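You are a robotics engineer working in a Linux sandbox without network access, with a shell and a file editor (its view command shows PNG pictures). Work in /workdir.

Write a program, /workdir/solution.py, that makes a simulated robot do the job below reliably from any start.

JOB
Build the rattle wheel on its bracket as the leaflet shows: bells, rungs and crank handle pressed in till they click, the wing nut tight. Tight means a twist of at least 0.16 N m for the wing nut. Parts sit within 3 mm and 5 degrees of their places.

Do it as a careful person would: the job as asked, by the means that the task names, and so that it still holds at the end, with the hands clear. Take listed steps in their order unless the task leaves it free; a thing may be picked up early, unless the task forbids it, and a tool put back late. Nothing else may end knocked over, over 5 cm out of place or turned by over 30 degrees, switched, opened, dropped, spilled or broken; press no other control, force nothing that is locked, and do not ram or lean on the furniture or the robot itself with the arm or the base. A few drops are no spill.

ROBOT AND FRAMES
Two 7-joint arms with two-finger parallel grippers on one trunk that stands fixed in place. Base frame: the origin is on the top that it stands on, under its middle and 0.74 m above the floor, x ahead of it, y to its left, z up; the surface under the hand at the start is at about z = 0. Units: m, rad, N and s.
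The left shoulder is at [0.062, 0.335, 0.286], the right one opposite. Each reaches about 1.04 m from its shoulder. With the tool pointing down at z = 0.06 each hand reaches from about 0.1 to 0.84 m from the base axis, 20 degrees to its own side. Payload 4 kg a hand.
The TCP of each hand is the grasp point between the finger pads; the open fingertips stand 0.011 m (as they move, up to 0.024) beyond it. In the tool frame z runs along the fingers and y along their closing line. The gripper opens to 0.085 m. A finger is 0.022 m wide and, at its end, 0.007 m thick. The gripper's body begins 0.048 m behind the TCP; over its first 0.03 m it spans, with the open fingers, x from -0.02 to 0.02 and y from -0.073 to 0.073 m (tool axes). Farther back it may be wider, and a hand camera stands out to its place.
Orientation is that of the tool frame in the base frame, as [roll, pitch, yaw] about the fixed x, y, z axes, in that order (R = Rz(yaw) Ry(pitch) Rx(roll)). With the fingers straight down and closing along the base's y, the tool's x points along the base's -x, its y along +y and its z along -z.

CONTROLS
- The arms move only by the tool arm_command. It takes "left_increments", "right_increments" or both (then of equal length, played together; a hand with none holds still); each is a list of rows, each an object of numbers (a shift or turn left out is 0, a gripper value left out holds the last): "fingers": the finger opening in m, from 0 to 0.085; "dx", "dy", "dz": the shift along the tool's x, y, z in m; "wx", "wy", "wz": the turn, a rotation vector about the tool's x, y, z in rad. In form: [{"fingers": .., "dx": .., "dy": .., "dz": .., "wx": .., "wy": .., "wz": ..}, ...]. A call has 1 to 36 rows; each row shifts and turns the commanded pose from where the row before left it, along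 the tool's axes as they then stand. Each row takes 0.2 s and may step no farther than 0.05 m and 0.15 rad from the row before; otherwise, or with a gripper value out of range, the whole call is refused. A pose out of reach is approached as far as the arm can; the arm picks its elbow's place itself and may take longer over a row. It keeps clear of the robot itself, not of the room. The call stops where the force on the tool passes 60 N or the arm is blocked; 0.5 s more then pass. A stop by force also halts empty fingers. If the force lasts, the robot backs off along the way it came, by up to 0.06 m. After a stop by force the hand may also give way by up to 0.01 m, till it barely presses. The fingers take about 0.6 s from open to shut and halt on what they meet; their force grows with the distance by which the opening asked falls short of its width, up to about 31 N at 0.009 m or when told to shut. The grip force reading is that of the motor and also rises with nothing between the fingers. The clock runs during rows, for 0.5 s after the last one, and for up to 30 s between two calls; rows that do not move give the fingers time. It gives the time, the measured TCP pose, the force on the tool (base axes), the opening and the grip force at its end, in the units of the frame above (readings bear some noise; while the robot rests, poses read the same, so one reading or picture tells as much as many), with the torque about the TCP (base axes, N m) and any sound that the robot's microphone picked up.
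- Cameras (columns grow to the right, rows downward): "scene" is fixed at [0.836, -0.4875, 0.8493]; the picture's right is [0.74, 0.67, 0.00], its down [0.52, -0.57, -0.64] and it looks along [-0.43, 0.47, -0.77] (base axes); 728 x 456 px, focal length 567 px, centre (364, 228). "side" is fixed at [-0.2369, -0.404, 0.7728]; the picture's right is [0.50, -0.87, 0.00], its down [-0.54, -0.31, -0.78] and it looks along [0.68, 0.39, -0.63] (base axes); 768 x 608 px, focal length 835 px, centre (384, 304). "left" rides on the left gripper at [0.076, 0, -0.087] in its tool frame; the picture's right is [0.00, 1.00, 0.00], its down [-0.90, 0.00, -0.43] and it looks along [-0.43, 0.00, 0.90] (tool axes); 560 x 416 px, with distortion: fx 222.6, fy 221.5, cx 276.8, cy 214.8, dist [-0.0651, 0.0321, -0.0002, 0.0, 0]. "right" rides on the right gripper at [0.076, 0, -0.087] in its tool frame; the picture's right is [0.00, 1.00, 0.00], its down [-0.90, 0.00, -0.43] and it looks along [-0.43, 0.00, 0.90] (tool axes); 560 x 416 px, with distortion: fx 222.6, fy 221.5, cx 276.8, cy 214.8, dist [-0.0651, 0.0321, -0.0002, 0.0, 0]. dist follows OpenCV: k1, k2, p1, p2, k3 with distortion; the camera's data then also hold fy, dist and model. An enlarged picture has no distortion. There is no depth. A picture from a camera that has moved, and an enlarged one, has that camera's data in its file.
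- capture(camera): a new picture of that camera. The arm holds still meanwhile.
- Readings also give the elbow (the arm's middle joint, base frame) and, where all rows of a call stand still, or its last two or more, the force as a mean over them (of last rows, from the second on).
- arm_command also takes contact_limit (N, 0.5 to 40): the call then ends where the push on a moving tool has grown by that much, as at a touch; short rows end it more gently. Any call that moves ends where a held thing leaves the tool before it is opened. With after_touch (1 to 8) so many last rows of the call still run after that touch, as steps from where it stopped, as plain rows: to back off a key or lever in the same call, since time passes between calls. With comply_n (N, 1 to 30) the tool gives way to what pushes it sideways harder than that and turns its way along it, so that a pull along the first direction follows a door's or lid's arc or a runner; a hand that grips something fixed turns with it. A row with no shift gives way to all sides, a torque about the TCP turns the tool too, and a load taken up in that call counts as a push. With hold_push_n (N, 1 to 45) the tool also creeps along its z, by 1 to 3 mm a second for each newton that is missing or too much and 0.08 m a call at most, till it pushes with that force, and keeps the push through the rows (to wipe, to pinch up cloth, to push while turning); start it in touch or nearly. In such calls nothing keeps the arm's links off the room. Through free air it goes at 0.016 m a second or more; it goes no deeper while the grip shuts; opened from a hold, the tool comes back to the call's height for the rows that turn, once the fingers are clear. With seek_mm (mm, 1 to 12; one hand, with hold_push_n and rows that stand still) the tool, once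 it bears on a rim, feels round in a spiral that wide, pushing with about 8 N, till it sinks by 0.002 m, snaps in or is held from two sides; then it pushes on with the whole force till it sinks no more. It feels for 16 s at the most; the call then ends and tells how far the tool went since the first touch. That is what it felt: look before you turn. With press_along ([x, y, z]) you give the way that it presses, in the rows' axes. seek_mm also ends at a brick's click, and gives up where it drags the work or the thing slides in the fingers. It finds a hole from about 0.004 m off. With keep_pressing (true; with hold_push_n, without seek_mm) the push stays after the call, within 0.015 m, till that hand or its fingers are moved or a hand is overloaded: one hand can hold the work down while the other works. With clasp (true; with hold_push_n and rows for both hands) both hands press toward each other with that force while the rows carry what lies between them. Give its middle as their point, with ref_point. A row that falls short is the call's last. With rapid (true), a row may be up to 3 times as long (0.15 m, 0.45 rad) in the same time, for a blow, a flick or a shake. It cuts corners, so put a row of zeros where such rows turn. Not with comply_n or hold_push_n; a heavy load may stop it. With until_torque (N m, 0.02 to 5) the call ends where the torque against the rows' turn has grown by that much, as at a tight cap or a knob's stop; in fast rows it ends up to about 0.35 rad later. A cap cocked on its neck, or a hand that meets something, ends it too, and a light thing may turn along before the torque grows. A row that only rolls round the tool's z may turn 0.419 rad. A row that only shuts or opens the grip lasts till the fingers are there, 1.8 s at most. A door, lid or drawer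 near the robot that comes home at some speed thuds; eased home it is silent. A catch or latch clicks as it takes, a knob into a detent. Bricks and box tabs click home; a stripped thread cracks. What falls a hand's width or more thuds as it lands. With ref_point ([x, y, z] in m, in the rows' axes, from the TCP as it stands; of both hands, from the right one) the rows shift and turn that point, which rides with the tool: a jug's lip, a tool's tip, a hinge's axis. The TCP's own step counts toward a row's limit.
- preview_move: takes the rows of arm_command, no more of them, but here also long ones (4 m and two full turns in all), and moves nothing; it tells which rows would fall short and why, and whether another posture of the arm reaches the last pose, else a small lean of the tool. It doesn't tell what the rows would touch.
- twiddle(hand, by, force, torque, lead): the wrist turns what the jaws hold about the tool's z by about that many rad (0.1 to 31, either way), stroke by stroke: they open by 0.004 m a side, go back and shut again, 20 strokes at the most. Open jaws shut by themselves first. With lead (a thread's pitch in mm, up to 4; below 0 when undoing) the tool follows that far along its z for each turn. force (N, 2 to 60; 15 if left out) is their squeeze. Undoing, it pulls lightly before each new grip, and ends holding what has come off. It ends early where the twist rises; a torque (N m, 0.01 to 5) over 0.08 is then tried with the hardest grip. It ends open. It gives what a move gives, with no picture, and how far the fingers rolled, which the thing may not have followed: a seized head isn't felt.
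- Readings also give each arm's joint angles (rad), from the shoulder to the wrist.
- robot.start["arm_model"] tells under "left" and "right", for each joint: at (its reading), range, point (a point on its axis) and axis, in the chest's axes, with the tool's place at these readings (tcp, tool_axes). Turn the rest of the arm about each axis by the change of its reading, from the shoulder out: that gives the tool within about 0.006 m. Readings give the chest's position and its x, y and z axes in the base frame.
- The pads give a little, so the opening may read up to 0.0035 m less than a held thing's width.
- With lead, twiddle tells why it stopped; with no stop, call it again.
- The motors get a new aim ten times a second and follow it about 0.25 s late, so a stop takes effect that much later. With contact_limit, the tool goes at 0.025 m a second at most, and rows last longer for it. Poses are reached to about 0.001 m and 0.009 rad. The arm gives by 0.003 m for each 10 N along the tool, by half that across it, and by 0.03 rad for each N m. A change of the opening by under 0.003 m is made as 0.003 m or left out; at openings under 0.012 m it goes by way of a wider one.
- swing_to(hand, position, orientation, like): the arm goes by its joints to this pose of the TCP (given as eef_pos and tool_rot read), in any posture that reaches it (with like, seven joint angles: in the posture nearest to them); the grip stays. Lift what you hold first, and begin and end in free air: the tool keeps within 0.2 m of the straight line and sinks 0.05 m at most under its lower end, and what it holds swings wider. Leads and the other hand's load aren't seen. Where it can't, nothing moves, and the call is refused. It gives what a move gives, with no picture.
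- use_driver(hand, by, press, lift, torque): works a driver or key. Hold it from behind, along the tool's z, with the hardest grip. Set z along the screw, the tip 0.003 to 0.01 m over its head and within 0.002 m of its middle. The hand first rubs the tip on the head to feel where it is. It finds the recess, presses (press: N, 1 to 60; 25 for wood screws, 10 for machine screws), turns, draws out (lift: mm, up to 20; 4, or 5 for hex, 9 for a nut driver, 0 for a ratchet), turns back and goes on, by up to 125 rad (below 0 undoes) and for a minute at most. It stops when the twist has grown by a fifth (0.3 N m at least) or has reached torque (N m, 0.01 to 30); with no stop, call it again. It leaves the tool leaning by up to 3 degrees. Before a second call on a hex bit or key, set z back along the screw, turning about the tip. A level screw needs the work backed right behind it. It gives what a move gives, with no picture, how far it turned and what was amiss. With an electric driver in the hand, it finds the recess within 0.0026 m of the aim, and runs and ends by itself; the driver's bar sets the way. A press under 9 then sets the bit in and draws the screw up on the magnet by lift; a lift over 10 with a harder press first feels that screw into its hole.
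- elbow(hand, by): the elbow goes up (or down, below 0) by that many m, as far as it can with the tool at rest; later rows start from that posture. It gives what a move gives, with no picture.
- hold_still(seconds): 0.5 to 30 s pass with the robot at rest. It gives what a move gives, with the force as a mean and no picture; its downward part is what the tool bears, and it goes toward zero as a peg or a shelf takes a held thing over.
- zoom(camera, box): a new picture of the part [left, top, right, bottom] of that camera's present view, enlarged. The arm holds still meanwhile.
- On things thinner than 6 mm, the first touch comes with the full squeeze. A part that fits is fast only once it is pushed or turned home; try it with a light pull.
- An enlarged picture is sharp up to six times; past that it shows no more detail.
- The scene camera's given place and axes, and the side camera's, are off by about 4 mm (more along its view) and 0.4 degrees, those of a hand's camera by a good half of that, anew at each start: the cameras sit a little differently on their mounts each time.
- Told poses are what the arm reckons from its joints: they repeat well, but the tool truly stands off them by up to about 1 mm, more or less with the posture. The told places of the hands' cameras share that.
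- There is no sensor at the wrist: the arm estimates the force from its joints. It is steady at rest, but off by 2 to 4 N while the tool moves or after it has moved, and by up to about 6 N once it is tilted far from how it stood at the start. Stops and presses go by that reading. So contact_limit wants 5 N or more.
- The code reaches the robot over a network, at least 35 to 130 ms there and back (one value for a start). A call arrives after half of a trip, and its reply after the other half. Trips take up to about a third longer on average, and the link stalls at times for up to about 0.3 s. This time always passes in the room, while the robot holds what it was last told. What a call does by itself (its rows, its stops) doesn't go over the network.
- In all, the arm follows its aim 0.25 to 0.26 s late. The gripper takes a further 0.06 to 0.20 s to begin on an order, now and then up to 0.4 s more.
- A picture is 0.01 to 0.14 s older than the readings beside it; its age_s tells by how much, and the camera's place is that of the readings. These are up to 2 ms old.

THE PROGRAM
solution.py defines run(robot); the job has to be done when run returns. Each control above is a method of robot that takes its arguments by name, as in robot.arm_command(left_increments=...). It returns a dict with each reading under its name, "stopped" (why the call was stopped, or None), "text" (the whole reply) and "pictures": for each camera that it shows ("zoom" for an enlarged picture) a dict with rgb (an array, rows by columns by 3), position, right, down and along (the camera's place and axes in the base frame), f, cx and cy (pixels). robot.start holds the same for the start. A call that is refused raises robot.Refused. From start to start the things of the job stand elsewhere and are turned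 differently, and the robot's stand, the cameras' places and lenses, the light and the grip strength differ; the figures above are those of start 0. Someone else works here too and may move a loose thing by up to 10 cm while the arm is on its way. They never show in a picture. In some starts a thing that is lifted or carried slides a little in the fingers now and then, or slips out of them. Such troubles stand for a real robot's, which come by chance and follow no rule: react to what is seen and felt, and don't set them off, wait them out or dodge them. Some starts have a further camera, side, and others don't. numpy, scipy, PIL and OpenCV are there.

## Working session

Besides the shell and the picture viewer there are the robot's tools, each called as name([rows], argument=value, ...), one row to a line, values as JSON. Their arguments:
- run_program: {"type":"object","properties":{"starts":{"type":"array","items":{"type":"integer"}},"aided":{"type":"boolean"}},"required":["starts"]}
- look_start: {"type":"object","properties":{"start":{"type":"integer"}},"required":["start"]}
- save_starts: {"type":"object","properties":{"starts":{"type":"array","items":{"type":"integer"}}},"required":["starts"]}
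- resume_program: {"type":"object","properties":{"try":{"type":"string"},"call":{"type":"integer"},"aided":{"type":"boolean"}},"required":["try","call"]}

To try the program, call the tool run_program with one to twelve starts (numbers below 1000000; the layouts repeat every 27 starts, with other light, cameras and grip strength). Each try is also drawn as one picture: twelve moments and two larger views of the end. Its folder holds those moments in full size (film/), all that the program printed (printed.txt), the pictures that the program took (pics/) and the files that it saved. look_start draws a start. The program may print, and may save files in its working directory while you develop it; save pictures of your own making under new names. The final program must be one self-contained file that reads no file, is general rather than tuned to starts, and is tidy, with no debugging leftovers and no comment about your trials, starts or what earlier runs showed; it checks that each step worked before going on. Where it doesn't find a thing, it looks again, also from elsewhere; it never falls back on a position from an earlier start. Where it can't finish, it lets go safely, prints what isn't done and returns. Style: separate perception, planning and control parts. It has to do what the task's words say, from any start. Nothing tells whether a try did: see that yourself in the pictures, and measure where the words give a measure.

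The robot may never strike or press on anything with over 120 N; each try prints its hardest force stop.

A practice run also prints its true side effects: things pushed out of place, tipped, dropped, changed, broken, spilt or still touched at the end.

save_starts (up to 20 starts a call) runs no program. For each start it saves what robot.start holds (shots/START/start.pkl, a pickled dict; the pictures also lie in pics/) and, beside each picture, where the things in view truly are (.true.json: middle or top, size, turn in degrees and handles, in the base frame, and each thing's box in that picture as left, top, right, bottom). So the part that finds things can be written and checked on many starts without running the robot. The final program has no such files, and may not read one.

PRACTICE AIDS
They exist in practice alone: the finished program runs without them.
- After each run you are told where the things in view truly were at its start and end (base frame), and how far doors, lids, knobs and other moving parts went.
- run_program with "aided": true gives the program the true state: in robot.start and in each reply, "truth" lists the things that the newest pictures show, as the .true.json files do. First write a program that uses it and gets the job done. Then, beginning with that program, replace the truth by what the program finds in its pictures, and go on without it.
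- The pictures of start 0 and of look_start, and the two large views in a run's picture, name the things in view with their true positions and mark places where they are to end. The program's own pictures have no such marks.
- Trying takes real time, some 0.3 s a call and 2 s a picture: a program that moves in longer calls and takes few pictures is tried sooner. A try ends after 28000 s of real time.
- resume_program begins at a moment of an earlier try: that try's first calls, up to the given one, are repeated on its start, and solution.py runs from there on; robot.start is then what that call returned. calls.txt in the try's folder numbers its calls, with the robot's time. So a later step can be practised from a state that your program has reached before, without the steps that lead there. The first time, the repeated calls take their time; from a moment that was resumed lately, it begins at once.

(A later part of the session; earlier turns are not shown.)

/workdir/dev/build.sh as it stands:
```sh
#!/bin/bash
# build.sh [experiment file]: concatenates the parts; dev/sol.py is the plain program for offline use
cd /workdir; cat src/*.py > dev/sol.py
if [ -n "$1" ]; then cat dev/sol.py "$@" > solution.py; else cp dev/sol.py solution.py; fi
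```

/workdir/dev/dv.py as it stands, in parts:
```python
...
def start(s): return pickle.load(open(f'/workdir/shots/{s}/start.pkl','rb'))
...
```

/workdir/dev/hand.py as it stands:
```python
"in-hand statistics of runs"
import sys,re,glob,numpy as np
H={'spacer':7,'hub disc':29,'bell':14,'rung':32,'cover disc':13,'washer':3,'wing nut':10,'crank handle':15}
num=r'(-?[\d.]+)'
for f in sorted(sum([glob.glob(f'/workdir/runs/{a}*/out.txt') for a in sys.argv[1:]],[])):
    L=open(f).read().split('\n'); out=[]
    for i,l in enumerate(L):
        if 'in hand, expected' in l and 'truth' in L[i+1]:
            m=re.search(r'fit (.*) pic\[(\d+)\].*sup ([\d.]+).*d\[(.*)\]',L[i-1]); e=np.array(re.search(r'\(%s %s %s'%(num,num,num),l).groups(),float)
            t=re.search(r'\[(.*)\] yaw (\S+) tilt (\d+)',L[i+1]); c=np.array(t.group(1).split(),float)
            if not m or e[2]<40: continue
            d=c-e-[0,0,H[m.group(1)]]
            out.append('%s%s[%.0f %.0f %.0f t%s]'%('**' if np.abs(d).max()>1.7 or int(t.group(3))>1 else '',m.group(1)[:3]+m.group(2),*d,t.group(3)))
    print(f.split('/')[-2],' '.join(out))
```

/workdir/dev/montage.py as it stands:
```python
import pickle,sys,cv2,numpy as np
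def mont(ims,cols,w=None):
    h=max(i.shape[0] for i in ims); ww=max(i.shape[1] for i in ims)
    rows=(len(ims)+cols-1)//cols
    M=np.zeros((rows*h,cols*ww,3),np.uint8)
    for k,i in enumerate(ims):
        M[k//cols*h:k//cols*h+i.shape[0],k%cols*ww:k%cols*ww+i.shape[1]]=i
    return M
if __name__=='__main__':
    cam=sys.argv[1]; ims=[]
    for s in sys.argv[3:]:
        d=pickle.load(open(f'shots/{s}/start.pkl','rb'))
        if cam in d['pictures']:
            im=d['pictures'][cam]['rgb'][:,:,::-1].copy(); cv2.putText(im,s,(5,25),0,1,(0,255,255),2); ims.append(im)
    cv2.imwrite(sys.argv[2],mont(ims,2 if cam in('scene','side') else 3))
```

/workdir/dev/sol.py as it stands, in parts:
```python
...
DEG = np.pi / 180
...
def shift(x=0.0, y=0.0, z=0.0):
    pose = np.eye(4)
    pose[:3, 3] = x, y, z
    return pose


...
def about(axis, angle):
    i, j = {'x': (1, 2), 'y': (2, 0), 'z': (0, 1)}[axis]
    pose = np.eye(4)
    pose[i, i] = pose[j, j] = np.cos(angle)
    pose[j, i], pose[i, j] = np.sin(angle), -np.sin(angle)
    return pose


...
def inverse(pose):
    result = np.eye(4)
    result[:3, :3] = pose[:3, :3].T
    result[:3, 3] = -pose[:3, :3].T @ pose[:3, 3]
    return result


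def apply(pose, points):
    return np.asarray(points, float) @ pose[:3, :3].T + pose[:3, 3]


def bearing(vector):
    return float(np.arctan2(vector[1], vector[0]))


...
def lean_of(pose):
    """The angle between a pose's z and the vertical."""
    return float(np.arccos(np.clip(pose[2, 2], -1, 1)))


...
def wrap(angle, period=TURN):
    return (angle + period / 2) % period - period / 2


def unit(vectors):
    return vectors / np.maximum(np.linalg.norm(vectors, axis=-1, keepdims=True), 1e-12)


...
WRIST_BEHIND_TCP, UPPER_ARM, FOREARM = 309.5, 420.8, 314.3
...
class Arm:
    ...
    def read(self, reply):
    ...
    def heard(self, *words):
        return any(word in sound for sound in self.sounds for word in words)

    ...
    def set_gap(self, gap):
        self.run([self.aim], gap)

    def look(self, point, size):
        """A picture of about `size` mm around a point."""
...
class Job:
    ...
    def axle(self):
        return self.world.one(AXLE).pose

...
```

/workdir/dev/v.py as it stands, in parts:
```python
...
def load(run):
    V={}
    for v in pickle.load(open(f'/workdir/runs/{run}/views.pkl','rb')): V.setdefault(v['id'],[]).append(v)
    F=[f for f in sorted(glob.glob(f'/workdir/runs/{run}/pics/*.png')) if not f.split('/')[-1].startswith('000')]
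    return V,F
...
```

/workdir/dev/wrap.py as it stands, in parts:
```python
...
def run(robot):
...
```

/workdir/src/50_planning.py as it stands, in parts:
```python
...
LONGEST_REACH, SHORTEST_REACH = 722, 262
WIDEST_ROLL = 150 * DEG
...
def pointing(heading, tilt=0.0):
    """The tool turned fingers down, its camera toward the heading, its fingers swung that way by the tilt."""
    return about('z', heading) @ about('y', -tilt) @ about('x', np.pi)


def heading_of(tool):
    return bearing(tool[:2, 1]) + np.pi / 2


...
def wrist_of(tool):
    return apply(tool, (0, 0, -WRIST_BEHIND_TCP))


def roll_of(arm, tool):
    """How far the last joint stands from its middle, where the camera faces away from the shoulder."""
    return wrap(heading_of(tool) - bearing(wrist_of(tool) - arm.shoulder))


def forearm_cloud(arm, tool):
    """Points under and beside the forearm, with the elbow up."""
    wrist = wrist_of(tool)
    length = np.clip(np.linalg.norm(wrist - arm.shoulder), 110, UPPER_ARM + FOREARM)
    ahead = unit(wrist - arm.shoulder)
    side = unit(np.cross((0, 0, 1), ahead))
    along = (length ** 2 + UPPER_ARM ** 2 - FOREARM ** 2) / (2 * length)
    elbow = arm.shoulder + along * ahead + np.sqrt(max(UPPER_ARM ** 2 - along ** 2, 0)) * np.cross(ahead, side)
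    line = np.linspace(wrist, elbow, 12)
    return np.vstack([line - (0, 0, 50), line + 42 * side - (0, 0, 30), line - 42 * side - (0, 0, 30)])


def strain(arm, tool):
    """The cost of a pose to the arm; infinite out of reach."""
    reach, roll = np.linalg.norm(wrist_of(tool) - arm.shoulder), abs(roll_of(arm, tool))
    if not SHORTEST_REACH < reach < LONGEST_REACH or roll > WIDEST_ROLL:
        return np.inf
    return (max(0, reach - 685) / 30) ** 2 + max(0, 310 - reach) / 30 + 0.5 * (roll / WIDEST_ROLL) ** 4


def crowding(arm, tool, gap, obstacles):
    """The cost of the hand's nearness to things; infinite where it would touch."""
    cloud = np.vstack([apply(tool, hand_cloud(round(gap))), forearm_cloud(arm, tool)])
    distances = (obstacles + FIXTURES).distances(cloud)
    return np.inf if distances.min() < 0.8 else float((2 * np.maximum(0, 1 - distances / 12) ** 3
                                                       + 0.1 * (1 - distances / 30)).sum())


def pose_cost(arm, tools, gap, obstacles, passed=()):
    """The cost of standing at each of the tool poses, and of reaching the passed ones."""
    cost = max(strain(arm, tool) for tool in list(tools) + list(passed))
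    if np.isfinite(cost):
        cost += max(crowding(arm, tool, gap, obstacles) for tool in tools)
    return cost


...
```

```bash
cd /workdir; cat > dev/e1.py <<'EOF'

RESUME=('015_start4',303); AT=361
def see(job):
    v=job.arm.look(apply(job.axle,(0,0,128)),70)
    t=[t for t in job.robot.truth if 'nut' in t['name']][0]; c=[t for t in job.robot.truth if 'cover' in t['name']]
    print('      nut',t['centre'],t['foot_top_z'],t['yaw'],t['tilt'],'cover',[x['yaw'] for x in c]); return t
def experiment(job):
    arm=job.arm; arm.held=None
    def roll(a,step=0.4,**kw):
        n=int(abs(a)/step)+1
        return arm.run([arm.aim@about('z',-a*k/n) for k in range(1,n+1)],**kw)
    c=shift(*job.axle[:3,3])
    def turn(a,**kw): return arm.run([c@about('z',a)@inverse(c)@arm.aim],**kw)
    roll(33*DEG,0.15); see(job); arm.set_gap(0); see(job)
    for k in range(24):
        try: turn(-6*DEG)
        except Setback as e: print(e)
        print('      torque',arm.torque,'grip',job.robot.last['right_grip_force']); see(job)
        if abs(arm.torque[2])>2.5 or arm.heard('crack'): break
    print(arm.sounds)
    arm.set_gap(46); see(job)
EOF
dev/build.sh dev/e1.py dev/wrap.py
```

```text
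(no output)
```

resume_program(try="018_start4", call=361, aided=true)

```text
start 4: the program ran to its end; ended at 573 s after 42 calls; force stops 0; side effects: none; picture: runs/019_start4/film.png
truly, at the start (base frame, m): axle spacer middle [0.608, 0.027, 0.027], turned 96.0 degrees; hub disc middle [0.808, 0.091, 0.029], turned -88.0 degrees; cover disc middle [0.883, -0.093, 0.013], turned 153.0 degrees; nylon washer middle [0.558, 0.022, 0.029], turned 96.0 degrees; spool rung middle [0.617, -0.073, 0.037], turned 96.0 degrees; spool rung middle [0.622, -0.123, 0.037], turned 96.0 degrees; spool rung middle [0.568, -0.078, 0.037], turned 96.0 degrees; spool rung middle [0.572, -0.127, 0.037], turned 96.0 degrees; spool rung middle [0.518, -0.083, 0.037], turned 96.0 degrees; spool rung middle [0.523, -0.132, 0.037], turned 96.0 degrees; brass bell middle [0.612, -0.023, 0.034], turned 96.0 degrees; brass bell middle [0.563, -0.028, 0.034], turned 96.0 degrees; crank handle middle [0.513, -0.033, 0.035], turned 96.0 degrees; wing nut middle [0.508, 0.017, 0.03], turned -94.0 degrees; rattle wheel leaflet middle [0.684, -0.314, 0.133], turned 175.0 degrees; parts holder middle [0.565, -0.053, 0.016], turned -174.0 degrees
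truly, at the end (base frame, m): hub disc middle [0.7, -0.015, 0.059], turned 180.0 degrees; cover disc middle [0.7, -0.015, 0.101], turned -180.0 degrees; nylon washer middle [0.7, -0.015, 0.117], turned 90.0 degrees; spool rung middle [0.656, -0.014, 0.066], turned 106.0 degrees; spool rung middle [0.678, -0.052, 0.066], turned 180.0 degrees; spool rung middle [0.722, -0.053, 0.066], turned 99.0 degrees; spool rung middle [0.722, 0.023, 0.066], turned 77.0 degrees; spool rung middle [0.679, 0.024, 0.066], turned 108.0 degrees; spool rung middle [0.574, -0.068, 0.026], turned 165.0 degrees; crank handle middle [0.513, -0.033, 0.035], turned 96.0 degrees; wing nut middle [0.7, -0.015, 0.13], turned -104.0 degrees; parts holder middle [0.565, -0.053, 0.016], turned -174.0 degrees; rattle wheel leaflet middle [0.684, -0.314, 0.133], turned 175.0 degrees; checked napkin middle [0.29, 0.08, 0.001], its own corners [[0.438, 0.23, 0.002], [0.14, 0.23, 0.0], [0.14, -0.07, 0.0], [0.44, -0.07, 0.0]], 100% lying open
['heard: snap']

[]
```

```bash
cd /workdir; W=230 dev/lg 019_start4 0 | head -150
```

```text
  #362 554s r (698.1 -16.5 148.6 h130 t-5.2) n4  F[2.2, 0.3, 2.8] Tz-0.01 g21.1 q7 1.62  
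      nut [0.7, -0.015, 0.131] [0.121, 0.14] -50.0 0 cover [-180.0]
  #364 555s r (698.4 -16.5 148.4 h130 t-5.2) n1  F[3.8, 1.0, 2.5] Tz0.02 g17.7 q7 1.62  
      nut [0.7, -0.015, 0.131] [0.121, 0.14] -50.0 0 cover [-180.0]
  #366 556s r (698.4 -16.2 148.5 h124 t-4.8) n1  F[3.5, 0.6, 1.7] Tz0.01 g17.7 q7 1.52  
      torque [-0.14  0.39  0.01] grip 37.0
      nut [0.7, -0.015, 0.131] [0.121, 0.14] -56.0 0 cover [-180.0]
  #368 557s r (698.2 -15.7 148.4 h118 t-5.0) n1  F[4.2, 1.9, 0.3] Tz0.01 g17.7 q7 1.42  
      torque [-0.17  0.39  0.01] grip 36.4
      nut [0.7, -0.015, 0.131] [0.121, 0.14] -61.0 0 cover [-180.0]
  #370 558s r (698.2 -15.5 148.4 h112 t-4.9) n1  F[6.3, 2.1, 2.1] Tz-0.02 g17.7 q7 1.30  
      torque [ 0.1   0.44 -0.02] grip 36.8
      nut [0.7, -0.015, 0.131] [0.121, 0.14] -68.0 0 cover [-180.0]
  #372 558s r (698.1 -15.4 148.3 h106 t-4.9) n1  F[6.1, 2.3, 0.3] Tz0.10 g17.7 q7 1.20  
      torque [-0.01  0.17  0.1 ] grip 36.8
      nut [0.7, -0.015, 0.131] [0.121, 0.14] -74.0 0 cover [-180.0]
  #374 559s r (698.0 -15.2 148.3 h100 t-5.0) n1  F[5.7, 3.1, 1.2] Tz0.18 g17.7 q7 1.10  
      torque [-0.21  0.09  0.18] grip 37.1
      nut [0.7, -0.015, 0.131] [0.121, 0.14] -80.0 0 cover [-180.0]
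  #376 560s r (698.0 -15.1 148.2 h94 t-5.0) n1  F[6.0, 3.2, 1.2] Tz0.22 g17.7 q7 1.00  
      torque [-0.22  0.27  0.22] grip 36.8
      nut [0.7, -0.015, 0.13] [0.121, 0.14] -86.0 0 cover [-180.0]
  #378 561s r (698.0 -15.1 148.2 h88 t-5.0) n1  F[6.7, 1.8, 1.0] Tz0.21 g17.7 q7 0.90  
      torque [-0.03  0.47  0.21] grip 36.7
      nut [0.7, -0.015, 0.13] [0.121, 0.14] -90.0 0 cover [-180.0]
  #380 562s r (697.9 -15.2 148.2 h82 t-5.0) n1  F[7.7, 2.6, 0.0] Tz0.25 g17.7 q7 0.81  
      torque [-0.17  0.56  0.25] grip 36.8
      nut [0.7, -0.015, 0.13] [0.121, 0.14] -95.0 0 cover [-180.0]
  #382 563s r (697.8 -15.3 148.2 h76 t-5.1) n1  F[6.8, 1.7, 0.9] Tz0.28 g18.0 q7 0.71  
      torque [-0.15  0.32  0.28] grip 37.2
      nut [0.7, -0.015, 0.13] [0.121, 0.14] -98.0 0 cover [-180.0]
  #384 564s r (697.7 -16.0 148.5 h70 t-4.7) n1  F[4.6, -0.4, 1.6] Tz0.17 g18.0 q7 0.62  
      torque [-0.23  0.36  0.17] grip 36.9
      nut [0.7, -0.015, 0.13] [0.121, 0.14] -98.0 0 cover [-180.0]
  #386 565s r (697.7 -15.2 148.5 h64 t-4.7) n1  F[6.3, 0.1, 2.5] Tz0.22 g18.3 q7 0.53  
      torque [-0.23  0.46  0.22] grip 36.5
      nut [0.7, -0.015, 0.13] [0.121, 0.14] -98.0 0 cover [-180.0]
  #388 566s r (697.7 -15.0 148.6 h58 t-4.8) n1  F[3.9, -1.0, 1.2] Tz0.08 g18.0 q7 0.44  
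      torque [-0.14  0.28  0.08] grip 36.7
      nut [0.7, -0.015, 0.13] [0.121, 0.14] -98.0 0 cover [-180.0]
  #390 567s r (697.9 -14.8 148.6 h53 t-4.6) n1  F[8.8, -0.4, -0.6] Tz0.24 g18.0 q7 0.35  
      torque [0.27 0.5  0.24] grip 36.8
      nut [0.7, -0.015, 0.13] [0.121, 0.14] -100.0 0 cover [-180.0]
  #392 568s r (698.2 -14.6 148.6 h47 t-4.7) n1  F[11.4, 0.8, 2.0] Tz0.44 g18.3 q7 0.27  
      torque [0.12 0.68 0.44] grip 36.3
      nut [0.7, -0.015, 0.13] [0.121, 0.14] -104.0 0 cover [-180.0]
  #394 568s r (698.8 -14.3 148.2 h42 t-4.5) n1  F[13.1, 0.5, -1.2] Tz1.38 g19.2 q7 0.21  
      torque [0.29 0.51 1.38] grip 36.9
      nut [0.7, -0.015, 0.13] [0.121, 0.14] -104.0 0 cover [-180.0]
  #396 570s r (698.6 -14.8 148.5 h37 t-4.7) n1  F[13.1, -1.8, -0.4] Tz1.86 g22.3 q7 0.15  
      torque [0.34 0.48 1.86] grip 36.0
      nut [0.7, -0.015, 0.13] [0.121, 0.14] -104.0 0 cover [-180.0]
  #398 570s r (698.8 -15.0 148.3 h31 t-4.7) n1  F[18.0, 1.8, 0.8] Tz2.17 g26.0 q7 0.06  
      torque [-0.12  0.48  2.17] grip 36.6
      nut [0.7, -0.015, 0.13] [0.121, 0.14] -104.0 0 cover [-180.0]
  #400 572s r (698.9 -14.8 148.3 h29 t-4.8) n1  F[17.1, 0.6, 3.7] Tz2.57 g27.3 q7 0.02  ['right hand out of reach, approached as far as the arm can: row 1 (row 1: joint 4 at its end (1 is at the shoulder); short by 0.002 m and 0.0
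      torque [0.05 0.39 2.57] grip 36.4
      nut [0.7, -0.015, 0.13] [0.121, 0.14] -105.0 0 cover [-180.0]
['heard: snap']
  #402 573s r (695.7 -13.8 147.4 h25 t-4.8) n1  F[0.8, -0.1, 1.2] Tz0.05 g46.5 q7 -0.07  
      nut [0.7, -0.015, 0.13] [0.121, 0.14] -104.0 0 cover [-180.0]
```

```bash
cd /workdir; grep -h "locate \(bell\|rung\|spacer\|washer\|crank\|wing\)" runs/014_start*/out.txt | sort -k2,2 -s | cut -c1-140; python3 dev/hand.py 014
```

```text
    locate bell pic[19] (523.3 -64.8 19.8 y4.9 l0.0) sup 0.87 n167 d[ 0.1 -0.2  0.   0.   0.   0. ]
    locate bell pic[23] (573.3 -61.0 19.8 y4.9 l0.0) sup 0.78 n255 d[ 0.2 -0.7  0.   0.   0.   0. ]
    locate bell pic[19] (499.9 -71.6 20.6 y-5.8 l0.0) sup 0.84 n175 d[-0.2  0.2  0.   0.   0.   0. ]
    locate bell pic[23] (549.5 -76.9 20.6 y-5.8 l0.0) sup 0.78 n266 d[-0.4 -0.1  0.   0.   0.   0. ]
    locate bell pic[20] (611.7 -23.5 19.5 y-174.4 l0.0) sup 0.91 n188 d[ 0.6 -0.2  0.   0.   0.   0. ]
    locate bell pic[26] (562.2 -28.8 19.5 y-174.4 l0.0) sup 0.90 n184 d[0.4 0.2 0.  0.  0.  0. ]
    locate rung pic[27] (514.6 35.0 4.8 y4.9 l0.0) sup 0.88 n182 d[-0.  -0.1  0.   0.   0.   0. ]
    locate rung pic[31] (518.7 -14.8 4.8 y4.9 l0.0) sup 0.91 n183 d[-0.3 -0.   0.   0.   0.   0. ]
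    locate rung pic[35] (564.7 39.4 4.8 y4.9 l0.0) sup 0.90 n182 d[0.2 0.1 0.  0.  0.  0. ]
    locate rung pic[39] (568.8 -10.5 4.8 y4.9 l0.0) sup 0.88 n180 d[ 0.1 -0.   0.   0.   0.   0. ]
    locate rung pic[43] (614.3 43.8 4.8 y4.9 l0.0) sup 0.84 n182 d[0.  0.2 0.  0.  0.  0. ]
    locate rung pic[47] (618.6 -6.2 4.8 y4.9 l0.0) sup 0.94 n182 d[0.  0.1 0.  0.  0.  0. ]
    locate rung pic[27] (510.9 27.8 5.6 y-5.8 l0.0) sup 0.93 n185 d[0.6 0.2 0.  0.  0.  0. ]
    locate rung pic[31] (505.6 -21.6 5.6 y-5.8 l0.0) sup 0.97 n185 d[0.3 0.5 0.  0.  0.  0. ]
    locate rung pic[35] (560.5 22.8 5.6 y-5.8 l0.0) sup 0.98 n185 d[0.4 0.3 0.  0.  0.  0. ]
    locate rung pic[39] (555.3 -27.5 5.6 y-5.8 l0.0) sup 0.96 n184 d[ 0.4 -0.3  0.   0.   0.   0. ]
    locate rung pic[43] (610.1 17.3 5.6 y-5.8 l0.0) sup 0.98 n184 d[ 0.3 -0.2  0.   0.   0.   0. ]
    locate rung pic[47] (605.0 -32.6 5.6 y-5.8 l0.0) sup 0.89 n185 d[ 0.3 -0.3  0.   0.   0.   0. ]
    locate rung pic[30] (616.9 -73.3 4.5 y-174.4 l0.0) sup 0.90 n180 d[ 0.3 -0.2  0.   0.   0.   0. ]
    locate rung pic[34] (621.6 -123.0 4.5 y-174.4 l0.0) sup 0.94 n183 d[ 0.4 -0.3  0.   0.   0.   0. ]
    locate rung pic[38] (567.1 -78.1 4.5 y-174.4 l0.0) sup 0.98 n187 d[ 0.3 -0.2  0.   0.   0.   0. ]
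    locate rung pic[42] (572.0 -127.5 4.5 y-174.4 l0.0) sup 0.99 n186 d[ 0.2 -0.6  0.   0.   0.   0. ]
    locate rung pic[46] (517.2 -83.1 4.5 y-174.4 l0.0) sup 0.99 n184 d[ 0.4 -0.1  0.   0.   0.   0. ]
    locate rung pic[50] (522.1 -132.6 4.5 y-174.4 l0.0) sup 0.99 n186 d[ 0.3 -0.4  0.   0.   0.   0. ]
    locate spacer pic[10] (510.7 -167.6 19.3 y3.7 l0.0) sup 0.74 n302 d[0.4 0.1 0.  0.  0.  0. ]
    locate spacer pic[10] (527.5 -114.1 19.8 y4.9 l0.0) sup 0.73 n291 d[0.1 0.3 0.  0.  0.  0. ]
    locate spacer pic[10] (494.8 -121.1 20.6 y-5.8 l0.0) sup 0.76 n296 d[-0.3  0.4  0.   0.   0.   0. ]
    locate spacer pic[10] (421.9 -147.6 19.5 y-5.2 l0.0) sup 0.78 n305 d[0.3 0.1 0.  0.  0.  0. ]
    locate spacer pic[10] (607.0 26.4 19.5 y-174.4 l0.0) sup 0.84 n291 d[ 0.4 -0.4  0.   0.   0.   0. ]
    locate spacer pic[10] (530.8 -207.0 19.5 y24.6 l0.0) sup 0.70 n230 d[-0.7  0.7  0.   0.   0.   0. ]
    locate washer pic[61] (557.6 21.3 25.5 y-174.4 l0.0) sup 0.89 n286 d[ 0.1 -0.1  0.   0.   0.   0. ]
014_start0 spa12[-0 0 1 t0] hub17[0 1 1 t0]
014_start1 spa12[-0 1 0 t0] hub17[0 1 0 t0] bel22[0 2 1 t0] **bel26[-1 3 1 t0] run30[-0 1 0 t1] run34[-0 2 0 t0] run38[-0 1 0 t0] **run42[-0 2 -0 t0] run46[-0 1 0 t1] run50[-1 1 0 t0]
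014_start2 spa12[-1 -0 -1 t0] hub17[-1 0 -0 t0] bel22[-1 1 -0 t0] bel26[0 -0 0 t0] run30[-1 -0 0 t0] run34[-0 0 -1 t0] run38[-1 -0 -0 t1] run42[-1 1 0 t0] run46[0 0 -1 t0] run50[-0 0 -0 t0] cov55[-1 -0 0 t0]
014_start3 spa12[-0 0 1 t1]
014_start4 spa12[-0 0 1 t0] hub17[0 0 1 t0] bel23[1 1 0 t0] bel29[1 1 0 t0] run33[1 0 1 t0] run37[-0 1 0 t0] run41[1 1 1 t0] **run45[0 0 2 t1] run49[-0 1 1 t0] cov58[1 -0 1 t0] was63[0 0 1 t0]
014_start5 
```

```bash
cd /workdir; cat > dev/k1.py <<'EOF'
from dv import *
for s in (0,3,6):
    st=start(s)
    for side in ('left','right'):
        m=st['arm_model'][side]; q=np.array(st[side+'_joint angles'])
        if s==0: print({k:np.round(v,3).tolist() for k,v in m.items()})
        R=Rotation.from_euler('xyz',st[side+'_tool_rot']).as_matrix()
        import itertools
        best=[]
        for sg in itertools.product((1,-1),repeat=4):
            T=about('z',sg[0]*q[0])@about('y',q[1])@about('z',sg[1]*q[2])@shift(z=UPPER_ARM)@about('y',q[3])@about('z',sg[2]*q[4])@shift(z=FOREARM)@about('y',q[5])@about('z',sg[3]*q[6]+np.pi)@shift(z=WRIST_BEHIND_TCP)
            sh=np.array(st['chest position'])*1e3+np.array(m['point'][1])@np.array(st['chest axes'])*1e3
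            best.append((np.abs(T[:3,:3]-R).max(),sg,T[:3,3]+sh-np.array(st[side+'_eef_pos'])*1e3))
        print(s,side,q,min(best,key=lambda b:b[0]))
EOF
cd dev; python3 k1.py; grep -h -o "q3 [-0-9.]*" ../runs/014_start[1246]/out.txt | awk '{printf "%s ",$2}' | fold -w 200 | head -30
```

```text
0.09 -0.32 0.10 0.00 0.12 0.64 0.72 0.53 0.54 -0.01 0.03 0.04 0.04 0.04 -0.07 -0.07 -0.07 -0.07 -0.08 -0.10 -0.10 -0.10 -0.07 -0.07 0.00 0.00 -0.01 -0.01 -0.02 -0.14 -0.14 -0.14 -0.14 -0.27 -0.27 -0.2
7 -0.27 -0.27 -0.27 -0.27 -0.28 -0.19 -0.19 -0.19 -0.19 -0.19 -0.19 -0.20 -0.09 -0.08 -0.08 -0.09 -0.14 -0.14 -0.14 -0.14 -0.14 -0.14 -0.14 -0.14 -0.14 -0.14 -0.14 -0.14 -0.14 -0.14 -0.14 -0.14 0.20 0
.19 0.21 0.21 0.20 0.19 0.19 0.19 0.19 0.19 0.19 0.19 0.20 0.19 0.19 0.19 0.14 0.13 0.13 0.13 0.13 0.13 0.19 0.19 0.18 0.18 0.07 0.06 0.06 0.06 0.06 0.06 0.13 0.12 0.12 0.12 0.07 0.07 0.07 0.07 0.07 0
.07 0.07 0.18 0.18 0.18 0.18 0.32 0.32 0.31 0.31 0.31 0.31 0.37 0.36 0.35 0.35 0.31 0.31 0.31 0.30 0.31 0.30 0.30 0.30 0.30 0.31 0.31 0.30 0.30 0.30 0.30 0.30 0.34 0.20 0.17 0.21 0.18 0.18 0.18 0.19 0
.16 0.32 -0.72 -0.30 -0.02 -0.11 0.43 0.52 0.29 0.28 -0.27 -0.19 -0.18 -0.17 -0.17 -0.32 -0.32 -0.29 -0.29 -0.33 -0.35 -0.35 -0.32 -0.26 -0.26 -0.33 -0.33 -0.29 -0.29 -0.33 -0.29 -0.27 -0.26 -0.26 0.3
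4 0.33 0.33 0.33 0.33 0.33 0.33 0.33 0.34 0.25 0.24 0.24 0.24 0.24 0.24 0.24 0.25 0.27 0.26 0.25 0.25 0.17 0.16 0.16 0.16 0.15 0.15 0.15 0.16 0.16 0.15 0.15 -0.13 -0.13 -0.13 -0.13 -0.13 -0.13 -0.05 -
0.05 -0.05 -0.05 -0.13 -0.14 -0.13 -0.13 -0.13 -0.13 -0.25 -0.25 -0.24 -0.24 -0.28 -0.28 -0.28 -0.28 -0.27 -0.28 -0.28 -0.20 -0.19 -0.19 -0.19 -0.29 -0.29 -0.28 -0.28 -0.28 -0.28 -0.20 -0.20 -0.20 -0.
20 -0.04 -0.04 -0.04 -0.05 -0.05 -0.05 -0.04 -0.04 -0.05 -0.04 -0.04 -0.04 -0.04 -0.04 -0.04 -0.04 -0.04 0.03 0.04 0.04 0.04 -0.07 -0.07 -0.07 -0.07 -0.07 -0.07 -0.07 -0.02 -0.23 -0.23 -0.21 -0.19 -0.
19 -0.38 -0.38 -0.37 -0.37 -0.37 -0.36 0.38 -0.76 -0.34 -0.04 -0.12 0.41 0.50 0.01 0.15 -0.14 -0.19 -0.19 -0.18 -0.18 -0.00 -0.00 -0.01 -0.01 0.01 -0.03 -0.04 -0.03 -0.03 -0.03 -0.03 -0.03 -0.04 -0.04
 0.04 0.24 0.24 0.24 -0.20 -0.20 -0.20 0.23 0.22 0.21 0.21 -0.01 -0.01 -0.01 -0.01 -0.01 0.13 0.13 0.13 0.13 -0.30 -0.30 -0.31 0.16 0.16 0.16 0.16 -0.28 -0.28 -0.28 -0.41 -0.40 -0.39 -0.39 -0.03 -0.03
 -0.03 -0.03 -0.03 -0.03 -0.03 -0.03 -0.03 -0.03 -0.01 -0.01 -0.01 -0.01 -0.01 -0.01 -0.01 -0.01 -0.01 0.05 0.04 0.04 0.04 0.08 0.08 0.08 0.08 0.08 0.08 0.08 0.08 0.08 0.08 0.08 0.08 0.08 0.07 0.07 0.
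07 0.07 0.07 0.08 0.04 0.04 0.04 0.04 -0.21 -0.21 -0.21 -0.21 -0.21 -0.20 -0.21 -0.21 -0.21 -0.20 -0.20 -0.20 -0.20 -0.20 -0.20 -0.20 -0.28 -0.27 -0.26 -0.26 -0.20 -0.20 -0.20 -0.20 -0.20 -0.20 -0.20 
-0.33 -0.32 -0.31 -0.31 -0.17 -0.17 -0.17 -0.17 -0.17 -0.17 -0.17 -0.17 -0.17 -0.17 -0.17 -0.17 -0.15 -0.15 -0.15 -0.15 -0.15 -0.15 -0.15 -0.15 -0.15 -0.36 -0.35 -0.34 -0.34 -0.29 -0.29 -0.28 -0.28 -0
.28 -0.28 -0.28 -0.28 -0.28 -0.28 -0.28 -0.28 -0.08 -0.08 -0.08 -0.08 -0.08 -0.08 -0.08 -0.08 -0.01 -0.00 0.01 0.00 0.07 0.07 0.04 -0.02 -0.03 -0.02 -0.02 -0.02 -0.02 -0.09 -0.08 -0.09 -0.09 -0.09 -0.
02 -0.04 -0.04 -0.04 -0.07 -0.07 -0.07 0.04 0.04 0.04 0.04 0.04 0.04 0.04 0.04 -0.01 Traceback (most recent call last):
  File "/workdir/dev/k1.py", line 6, in <module>
    if s==0: print({k:np.round(v,3).tolist() for k,v in m.items()})
                      ~~~~~~~~^^^^^
    return _wrapfunc(a, 'round', decimals=decimals, out=out)
    return _wrapit(obj, method, *args, **kwds)
    result = getattr(arr, method)(*args, **kwds)
numpy._core._exceptions._UFuncOutputCastingError: Cannot cast ufunc 'multiply' output from dtype('float64') to dtype('bool') with casting rule 'same_kind'
```

```bash
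cd /workdir; sed -i 's/if s==0: print({k.*/pass/' dev/k1.py; cd dev; python3 k1.py; cd ..; grep -n -A22 "locate bell pic\[23\]" runs/014_start1/out.txt | cut -c1-170; python3 - <<'EOF'
import json,glob
for f in glob.glob('/workdir/shots/1/pics/*scene*.true.json'):
    for t in json.load(open(f))['things']: print(t['name'],t['centre'],t['yaw'])
EOF
```

```text
0 left [ 0.35  0.4  -0.33  1.35  0.13  1.4   2.47] (np.float64(0.0019964452135029695), (-1, 1, 1, 1), array([ 6.64,  4.08, -1.15]))
0 right [ 1.48 -0.24  0.81  1.67  0.18  1.64  2.47] (np.float64(0.0016345855259439408), (1, -1, -1, -1), array([ 1.53, -9.93, -2.47]))
3 left [ 0.28  0.19 -0.46  1.47  0.09  1.5   2.4 ] (np.float64(0.0005468348994436099), (1, -1, -1, -1), array([  6.89, 473.6 ,  -1.2 ]))
3 right [ 1.99 -0.46  1.27  1.71  0.44  1.58  2.4 ] (np.float64(0.0011890577971811708), (1, -1, -1, -1), array([  2.33, -11.08,  -5.11]))
6 left [ 0.41  0.21 -0.33  1.52  0.07  1.42  2.4 ] (np.float64(0.0010495800062253658), (1, -1, -1, -1), array([  6.2 , 496.  ,  -1.05]))
6 right [ 2.1  -0.54  1.28  1.73  0.52  1.59  2.28] (np.float64(0.001567089174552104), (1, -1, -1, -1), array([  3.4 , -10.94,  -6.41]))
106:    locate bell pic[23] (573.3 -61.0 19.8 y4.9 l0.0) sup 0.78 n255 d[ 0.2 -0.7  0.   0.   0.   0. ]
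107-  #73 133s r (573.0 -55.4 82.1 h95 t-10.3) n3  F[-0.9, -1.1, 1.1] Tz-0.14 g32.0 q3 -0.08 q7 0.96  
108-  #74 135s r (573.0 -60.7 56.5 h95 t-10.3) n6 contact=8 F[-0.4, 1.5, 1.7] Tz0.05 g32.0 q3 -0.08 q7 0.95  
109-  #75 136s r (572.6 -59.7 56.5 h95 t-9.8) n1  F[0.1, 0.3, 1.0] Tz-0.01 g20.0 q3 -0.09 q7 0.95  
110-    fit bell pic[24] (572.5 -59.6 20.9 y4.9 l1.1) sup 0.75 n285 d[ 0.   1.5  1.1  1.1 -0.  -0. ]
111-      in hand, expected (572.6 -61.1 19.8 y4.9 l0.0)
112-      truth brass bell [573. -59.  34.] yaw -85.0 tilt 1
113-  #77 140s r (393.6 40.5 94.6 h105 t-9.8) n20  F[-0.4, 0.5, -1.0] Tz0.11 g20.0 q3 -0.14 q7 0.73  
114-    fit hub disc pic[25] (400.4 13.9 29.7 y103.9 l0.0) sup 0.62 n328 d[-0.2 -0.   0.3  0.   0.  -1. ]
115-    fit hub disc pic[25] (400.4 14.0 29.9 y97.7 l0.0) sup 0.91 n321 d[-0.1 -0.   0.4  0.   0.  -2.3]
116-    fit bell pic[26] (393.6 40.6 59.0 y15.1 l1.4) sup 0.79 n283 d[ 0.   1.5  1.1  1.4 -0.   0. ]
117-      in hand, expected (393.9 39.1 57.9 y15.1 l0.2)
118-      truth brass bell [393.  42.  73.] yaw -75.0 tilt 0
119-  #80 142s r (397.1 41.2 89.8 h105 t-9.8) n2  F[-0.6, -0.2, -0.4] Tz0.00 g20.0 q3 -0.14 q7 0.73  
120-  #81 143s r (397.3 42.0 85.6 h105 t-9.8) n4 contact=8 F[-0.2, -0.6, 0.6] Tz-0.08 g20.0 q3 -0.14 q7 0.73 stopped in row 4 (right hand): the force on the tool changed 
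121-  #82 144s r (399.5 41.4 85.2 h105 t-9.8) n4  F[-0.4, -1.8, 5.4] Tz-0.02 g20.0 q3 -0.14 q7 0.73  
122-  #83 146s r (395.0 41.7 84.9 h105 t-9.8) n4  F[-1.4, -1.4, 6.5] Tz0.02 g20.0 q3 -0.14 q7 0.72  
123-  #84 147s r (397.7 43.4 84.9 h105 t-9.8) n4  F[-1.7, -0.7, 4.8] Tz0.12 g20.0 q3 -0.14 q7 0.73  
124-  #85 148s r (396.3 40.1 84.8 h105 t-9.7) n4  F[-0.3, -1.3, 4.9] Tz0.02 g20.0 q3 -0.14 q7 0.73  
125-  #86 150s r (396.0 43.9 84.5 h105 t-9.8) n4  F[-1.4, 0.1, 5.6] Tz-0.14 g20.0 q3 -0.14 q7 0.72  
126-  #87 151s r (397.5 40.1 81.9 h105 t-9.8) n4  F[0.9, -0.9, -0.2] Tz0.00 g20.0 q3 -0.14 q7 0.73  
127-  #88 152s r (397.6 40.1 78.0 h105 t-9.8) n2 contact=8 F[0.5, -0.3, 2.9] Tz0.01 g20.0 q3 -0.14 q7 0.73  
128-  #89 153s r (398.0 40.2 77.7 h105 t-9.6) n2  F[-1.0, 0.3, 8.6] Tz0.04 g20.0 q3 -0.14 q7 0.73  
axle spacer [0.528, -0.113, 0.027] -85.0
hub disc [0.275, -0.054, 0.029] 89.0
cover disc [0.298, 0.133, 0.013] 84.0
nylon washer [0.577, -0.109, 0.029] -85.0
spool rung [0.519, -0.013, 0.037] -85.0
spool rung [0.514, 0.036, 0.037] -85.0
spool rung [0.569, -0.009, 0.037] -85.0
spool rung [0.564, 0.041, 0.037] -85.0
spool rung [0.618, -0.005, 0.037] -85.0
spool rung [0.614, 0.045, 0.037] -85.0
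brass bell [0.523, -0.063, 0.034] -85.0
brass bell [0.573, -0.059, 0.034] -85.0
crank handle [0.623, -0.054, 0.035] -85.0
wing nut [0.627, -0.104, 0.03] 85.0
rattle wheel leaflet [0.438, 0.326, 0.133] -5.0
```

```bash
cd /workdir; python3 - <<'EOF'
import re
p='src/50_planning.py'; s=open(p).read()
old=s[s.index('def roll_of'):s.index('def crowding')]
new='''def roll_of(arm, tool):
    """About how far the last joint stands from its middle, where the camera faces away from the shoulder."""
    return wrap(heading_of(tool) - bearing(wrist_of(tool) - arm.shoulder))


def elbow_of(arm, wrist):
    """Where the elbow is if it stands straight over the line from the shoulder to the wrist."""
    ahead = unit(wrist - arm.shoulder)
    length = np.clip(np.linalg.norm(wrist - arm.shoulder), 110, UPPER_ARM + FOREARM)
    along = (length ** 2 + UPPER_ARM ** 2 - FOREARM ** 2) / (2 * length)
    up = unit((0, 0, 1) - ahead * ahead[2])
    return arm.shoulder + along * ahead + np.sqrt(max(UPPER_ARM ** 2 - along ** 2, 0)) * up


def posture(arm, tool):
    """The joint angles for a tool pose, with the elbow up."""
    wrist = wrist_of(tool)
    elbow, azimuth = elbow_of(arm, wrist), bearing(wrist - arm.shoulder)
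    upper, fore = (np.arctan2(link[0], link[2])
                   for link in apply(about('z', -azimuth), [elbow - arm.shoulder, wrist - elbow]))
    hand = about('y', -fore) @ about('z', -azimuth) @ tool
    return np.array([azimuth, upper, 0.0, wrap(fore - upper), -bearing(hand[:2, 2]), lean_of(hand),
                     np.arctan2(hand[2, 1], hand[2, 0])])


def forearm_cloud(arm, tool):
    """Points under and beside the forearm."""
    wrist = wrist_of(tool)
    side = unit(np.cross((0, 0, 1), wrist - arm.shoulder))
    line = np.linspace(wrist, elbow_of(arm, wrist), 12)
    return np.vstack([line - (0, 0, 50), line + 42 * side - (0, 0, 30), line - 42 * side - (0, 0, 30)])


def strain(arm, tool):
    """The cost of a pose to the arm; infinite out of reach."""
    reach = np.linalg.norm(wrist_of(tool) - arm.shoulder)
    if not SHORTEST_REACH < reach < LONGEST_REACH:
        return np.inf
    swivel, bend, roll = np.abs(posture(arm, tool)[4:])
    roll = max(roll, abs(roll_of(arm, tool)))
    if roll > WIDEST_ROLL or swivel > 1.7 or not 0.35 < bend < 2.0:
        return np.inf
    return (max(0, reach - 685) / 30) ** 2 + max(0, 310 - reach) / 30 + 0.5 * (roll / WIDEST_ROLL) ** 4


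'''
s=s.replace(old,new); open(p,'w').write(s)
EOF
dev/build.sh; cat > dev/k1.py <<'EOF'
from dv import *
class A: shoulder=np.array([62,-335,286.])
rng=np.random.default_rng(0)
for k in range(6):
    tool=shift(rng.uniform(300,700),rng.uniform(-400,100),rng.uniform(0,300))@pointing(rng.uniform(-2,2),rng.uniform(-.5,1))
    q=posture(A,tool)
    T=shift(*A.shoulder)@about('z',q[0])@about('y',q[1])@shift(z=UPPER_ARM)@about('y',q[3])@about('z',-q[4])@shift(z=FOREARM)@about('y',q[5])@about('z',-q[6]+np.pi)@shift(z=WRIST_BEHIND_TCP)
    print(q,np.abs(T-tool).max(),roll_of(A,tool),strain(A,tool))
EOF
cd dev; python3 k1.py; grep -h "find " ../runs/014*/out.txt | cut -c1-130
```

```text
[ 0.43  1.16  0.    1.13  0.49  1.43 -2.58] 1.1368683772161603e-13 -2.3659442446969896 0.4727064004067726
[ 0.49  0.52  0.    1.92  2.17  0.3  -2.39] 5.684341886080802e-14 -0.3199096529958685 inf
[ 0.16  0.84  0.    0.9   0.53  1.68 -2.05] 1.7053025658242404e-13 -2.0304585899095997 0.18734896977546547
[ 0.96  0.56  0.    1.6   0.16  1.02 -1.84] 2.4158453015843406e-13 -1.7577126349263346 0.12242363323285387
[-0.47 -0.15  0.    2.49 -0.61  0.68  1.52] 2.2737367544323206e-13 1.0612691323632575 inf
[ 0.87  0.36  0.    1.57  0.08  0.74 -0.17] 8.526512829121202e-14 -0.12434985755400563 9.485282269872738e-06
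    find holder [('0.67', '(560.4 -91.3 0.0 y4.3 l0.0)')] ['0.67', '0.03', '-0.02']  30.1s
    find bracket [('0.76', '(405.1 11.1 0.0 y90.4 l0.0)')] ['0.75', '0.35', '0.35']  8.3s
    find hub disc [('0.95', '(294.6 -128.4 0.0 y24.5 l0.0)')] ['0.95', '-0.14', '-0.15']  3.6s
    find cover disc [('0.91', '(205.0 99.1 0.0 y46.2 l0.0)')] ['0.91', '-0.06', '-0.10']  3.6s
    find leaflet [('0.65', '(433.9 330.6 0.0 y-0.1 l0.0)')] ['0.58', '0.14', '0.02']  21.6s
    find holder [('0.68', '(564.7 -35.4 0.0 y5.3 l0.0)')] ['0.67', '0.01', '0.00']  40.0s
    find bracket [('0.78', '(394.7 13.1 0.0 y90.6 l0.0)')] ['0.77', '0.38', '0.37']  6.3s
    find hub disc [('0.95', '(270.7 -55.3 0.0 y-0.4 l0.0)')] ['0.95', '0.04', '0.02']  1.9s
    find cover disc [('0.94', '(292.9 130.2 0.0 y54.2 l0.0)')] ['0.94', '-0.05', '-0.10']  1.4s
    find leaflet [('0.74', '(430.2 320.3 0.0 y-3.8 l0.0)')] ['0.74', '0.12', '0.10']  6.5s
    find cover disc [('0.96', '(295.3 129.0 0.0 y53.9 l0.0)')] ['0.96', '0.02', '-0.10']  0.7s
    find cover disc [('0.95', '(295.7 129.1 0.0 y53.8 l0.0)')] ['0.95', '0.28', '-0.08']  0.8s
    find cover disc [('0.97', '(295.4 129.2 0.0 y53.9 l0.0)')] ['0.97', '-0.08', '-0.12']  0.8s
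    find cover disc [('0.95', '(295.5 129.2 0.0 y54.0 l0.0)')] ['0.95', '-0.03', '-0.07']  0.8s
    find holder [('0.69', '(545.8 -55.9 0.0 y-6.3 l0.0)')] ['0.69', '0.01', '-0.00']  27.3s
    find bracket [('0.80', '(394.5 11.6 0.0 y90.7 l0.0)')] ['0.78', '0.36', '0.34']  8.2s
    find hub disc [('0.94', '(255.0 -127.1 0.0 y32.2 l0.0)')] ['0.94', '-0.05', '-0.13']  3.5s
    find cover disc [('0.92', '(205.9 32.9 0.0 y2.6 l0.0)')] ['0.92', '0.33', '-0.04']  3.8s
    find leaflet [('0.57', '(456.0 318.0 0.0 y-2.3 l0.0)')] ['0.56', '0.06', '0.03']  22.4s
    find holder [('0.66', '(482.7 -80.5 0.0 y-5.3 l0.0)')] ['0.66', '-0.00', '-0.02']  41.1s
    find bracket [('0.68', '(354.7 -38.0 0.0 y89.6 l0.0)')] ['0.68', '0.33', '0.33']  8.8s
    find hub disc [('0.83', '(197.6 -137.8 0.0 y44.3 l0.0)')] ['0.82']  1.6s
    find cover disc [('0.91', '(124.2 157.8 0.0 y26.4 l0.0)')] ['0.90', '-0.12', '-0.13']  1.3s
    find leaflet [('0.70', '(483.6 241.8 0.0 y2.6 l0.0)')] ['0.25', '0.14', '0.12']  6.5s
    find holder [('0.67', '(566.8 -60.8 0.0 y-174.1 l0.0)')] ['0.67', '-0.01', '-0.02']  31.3s
    find bracket [('0.79', '(702.4 -22.4 0.0 y-89.8 l0.0)')] ['0.78', '0.32', '0.20']  9.1s
    find hub disc [('0.97', '(810.1 84.2 0.0 y2.3 l0.0)')] ['0.97', '-0.03', '-0.15']  3.5s
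    find cover disc [('0.95', '(886.2 -100.5 0.0 y3.5 l0.0)')] ['0.95', '0.04', '-0.11']  3.8s
    find leaflet [('0.72', '(683.5 -325.2 0.0 y176.1 l0.0)')] ['0.68', '0.07', '0.04']  19.2s
    find holder [('0.66', '(548.8 -114.0 0.0 y24.4 l0.0)')] ['0.66', '-0.05', '-0.06']  29.8s
    find bracket [('0.52', '(404.3 18.1 0.0 y89.9 l0.0)')] ['0.51', '0.26', '0.25']  8.3s
    find hub disc [('0.88', '(325.7 -183.6 0.0 y23.8 l0.0)')] ['0.88', '0.28', '0.13']  3.6s
    find cover disc [('0.84', '(290.5 58.6 0.0 y15.9 l0.0)')] ['0.80', '0.04', '0.01']  3.5s
    find leaflet [('0.76', '(506.2 325.8 0.0 y-1.9 l0.0)')] ['0.76', '0.10', '0.06']  19.7s
```

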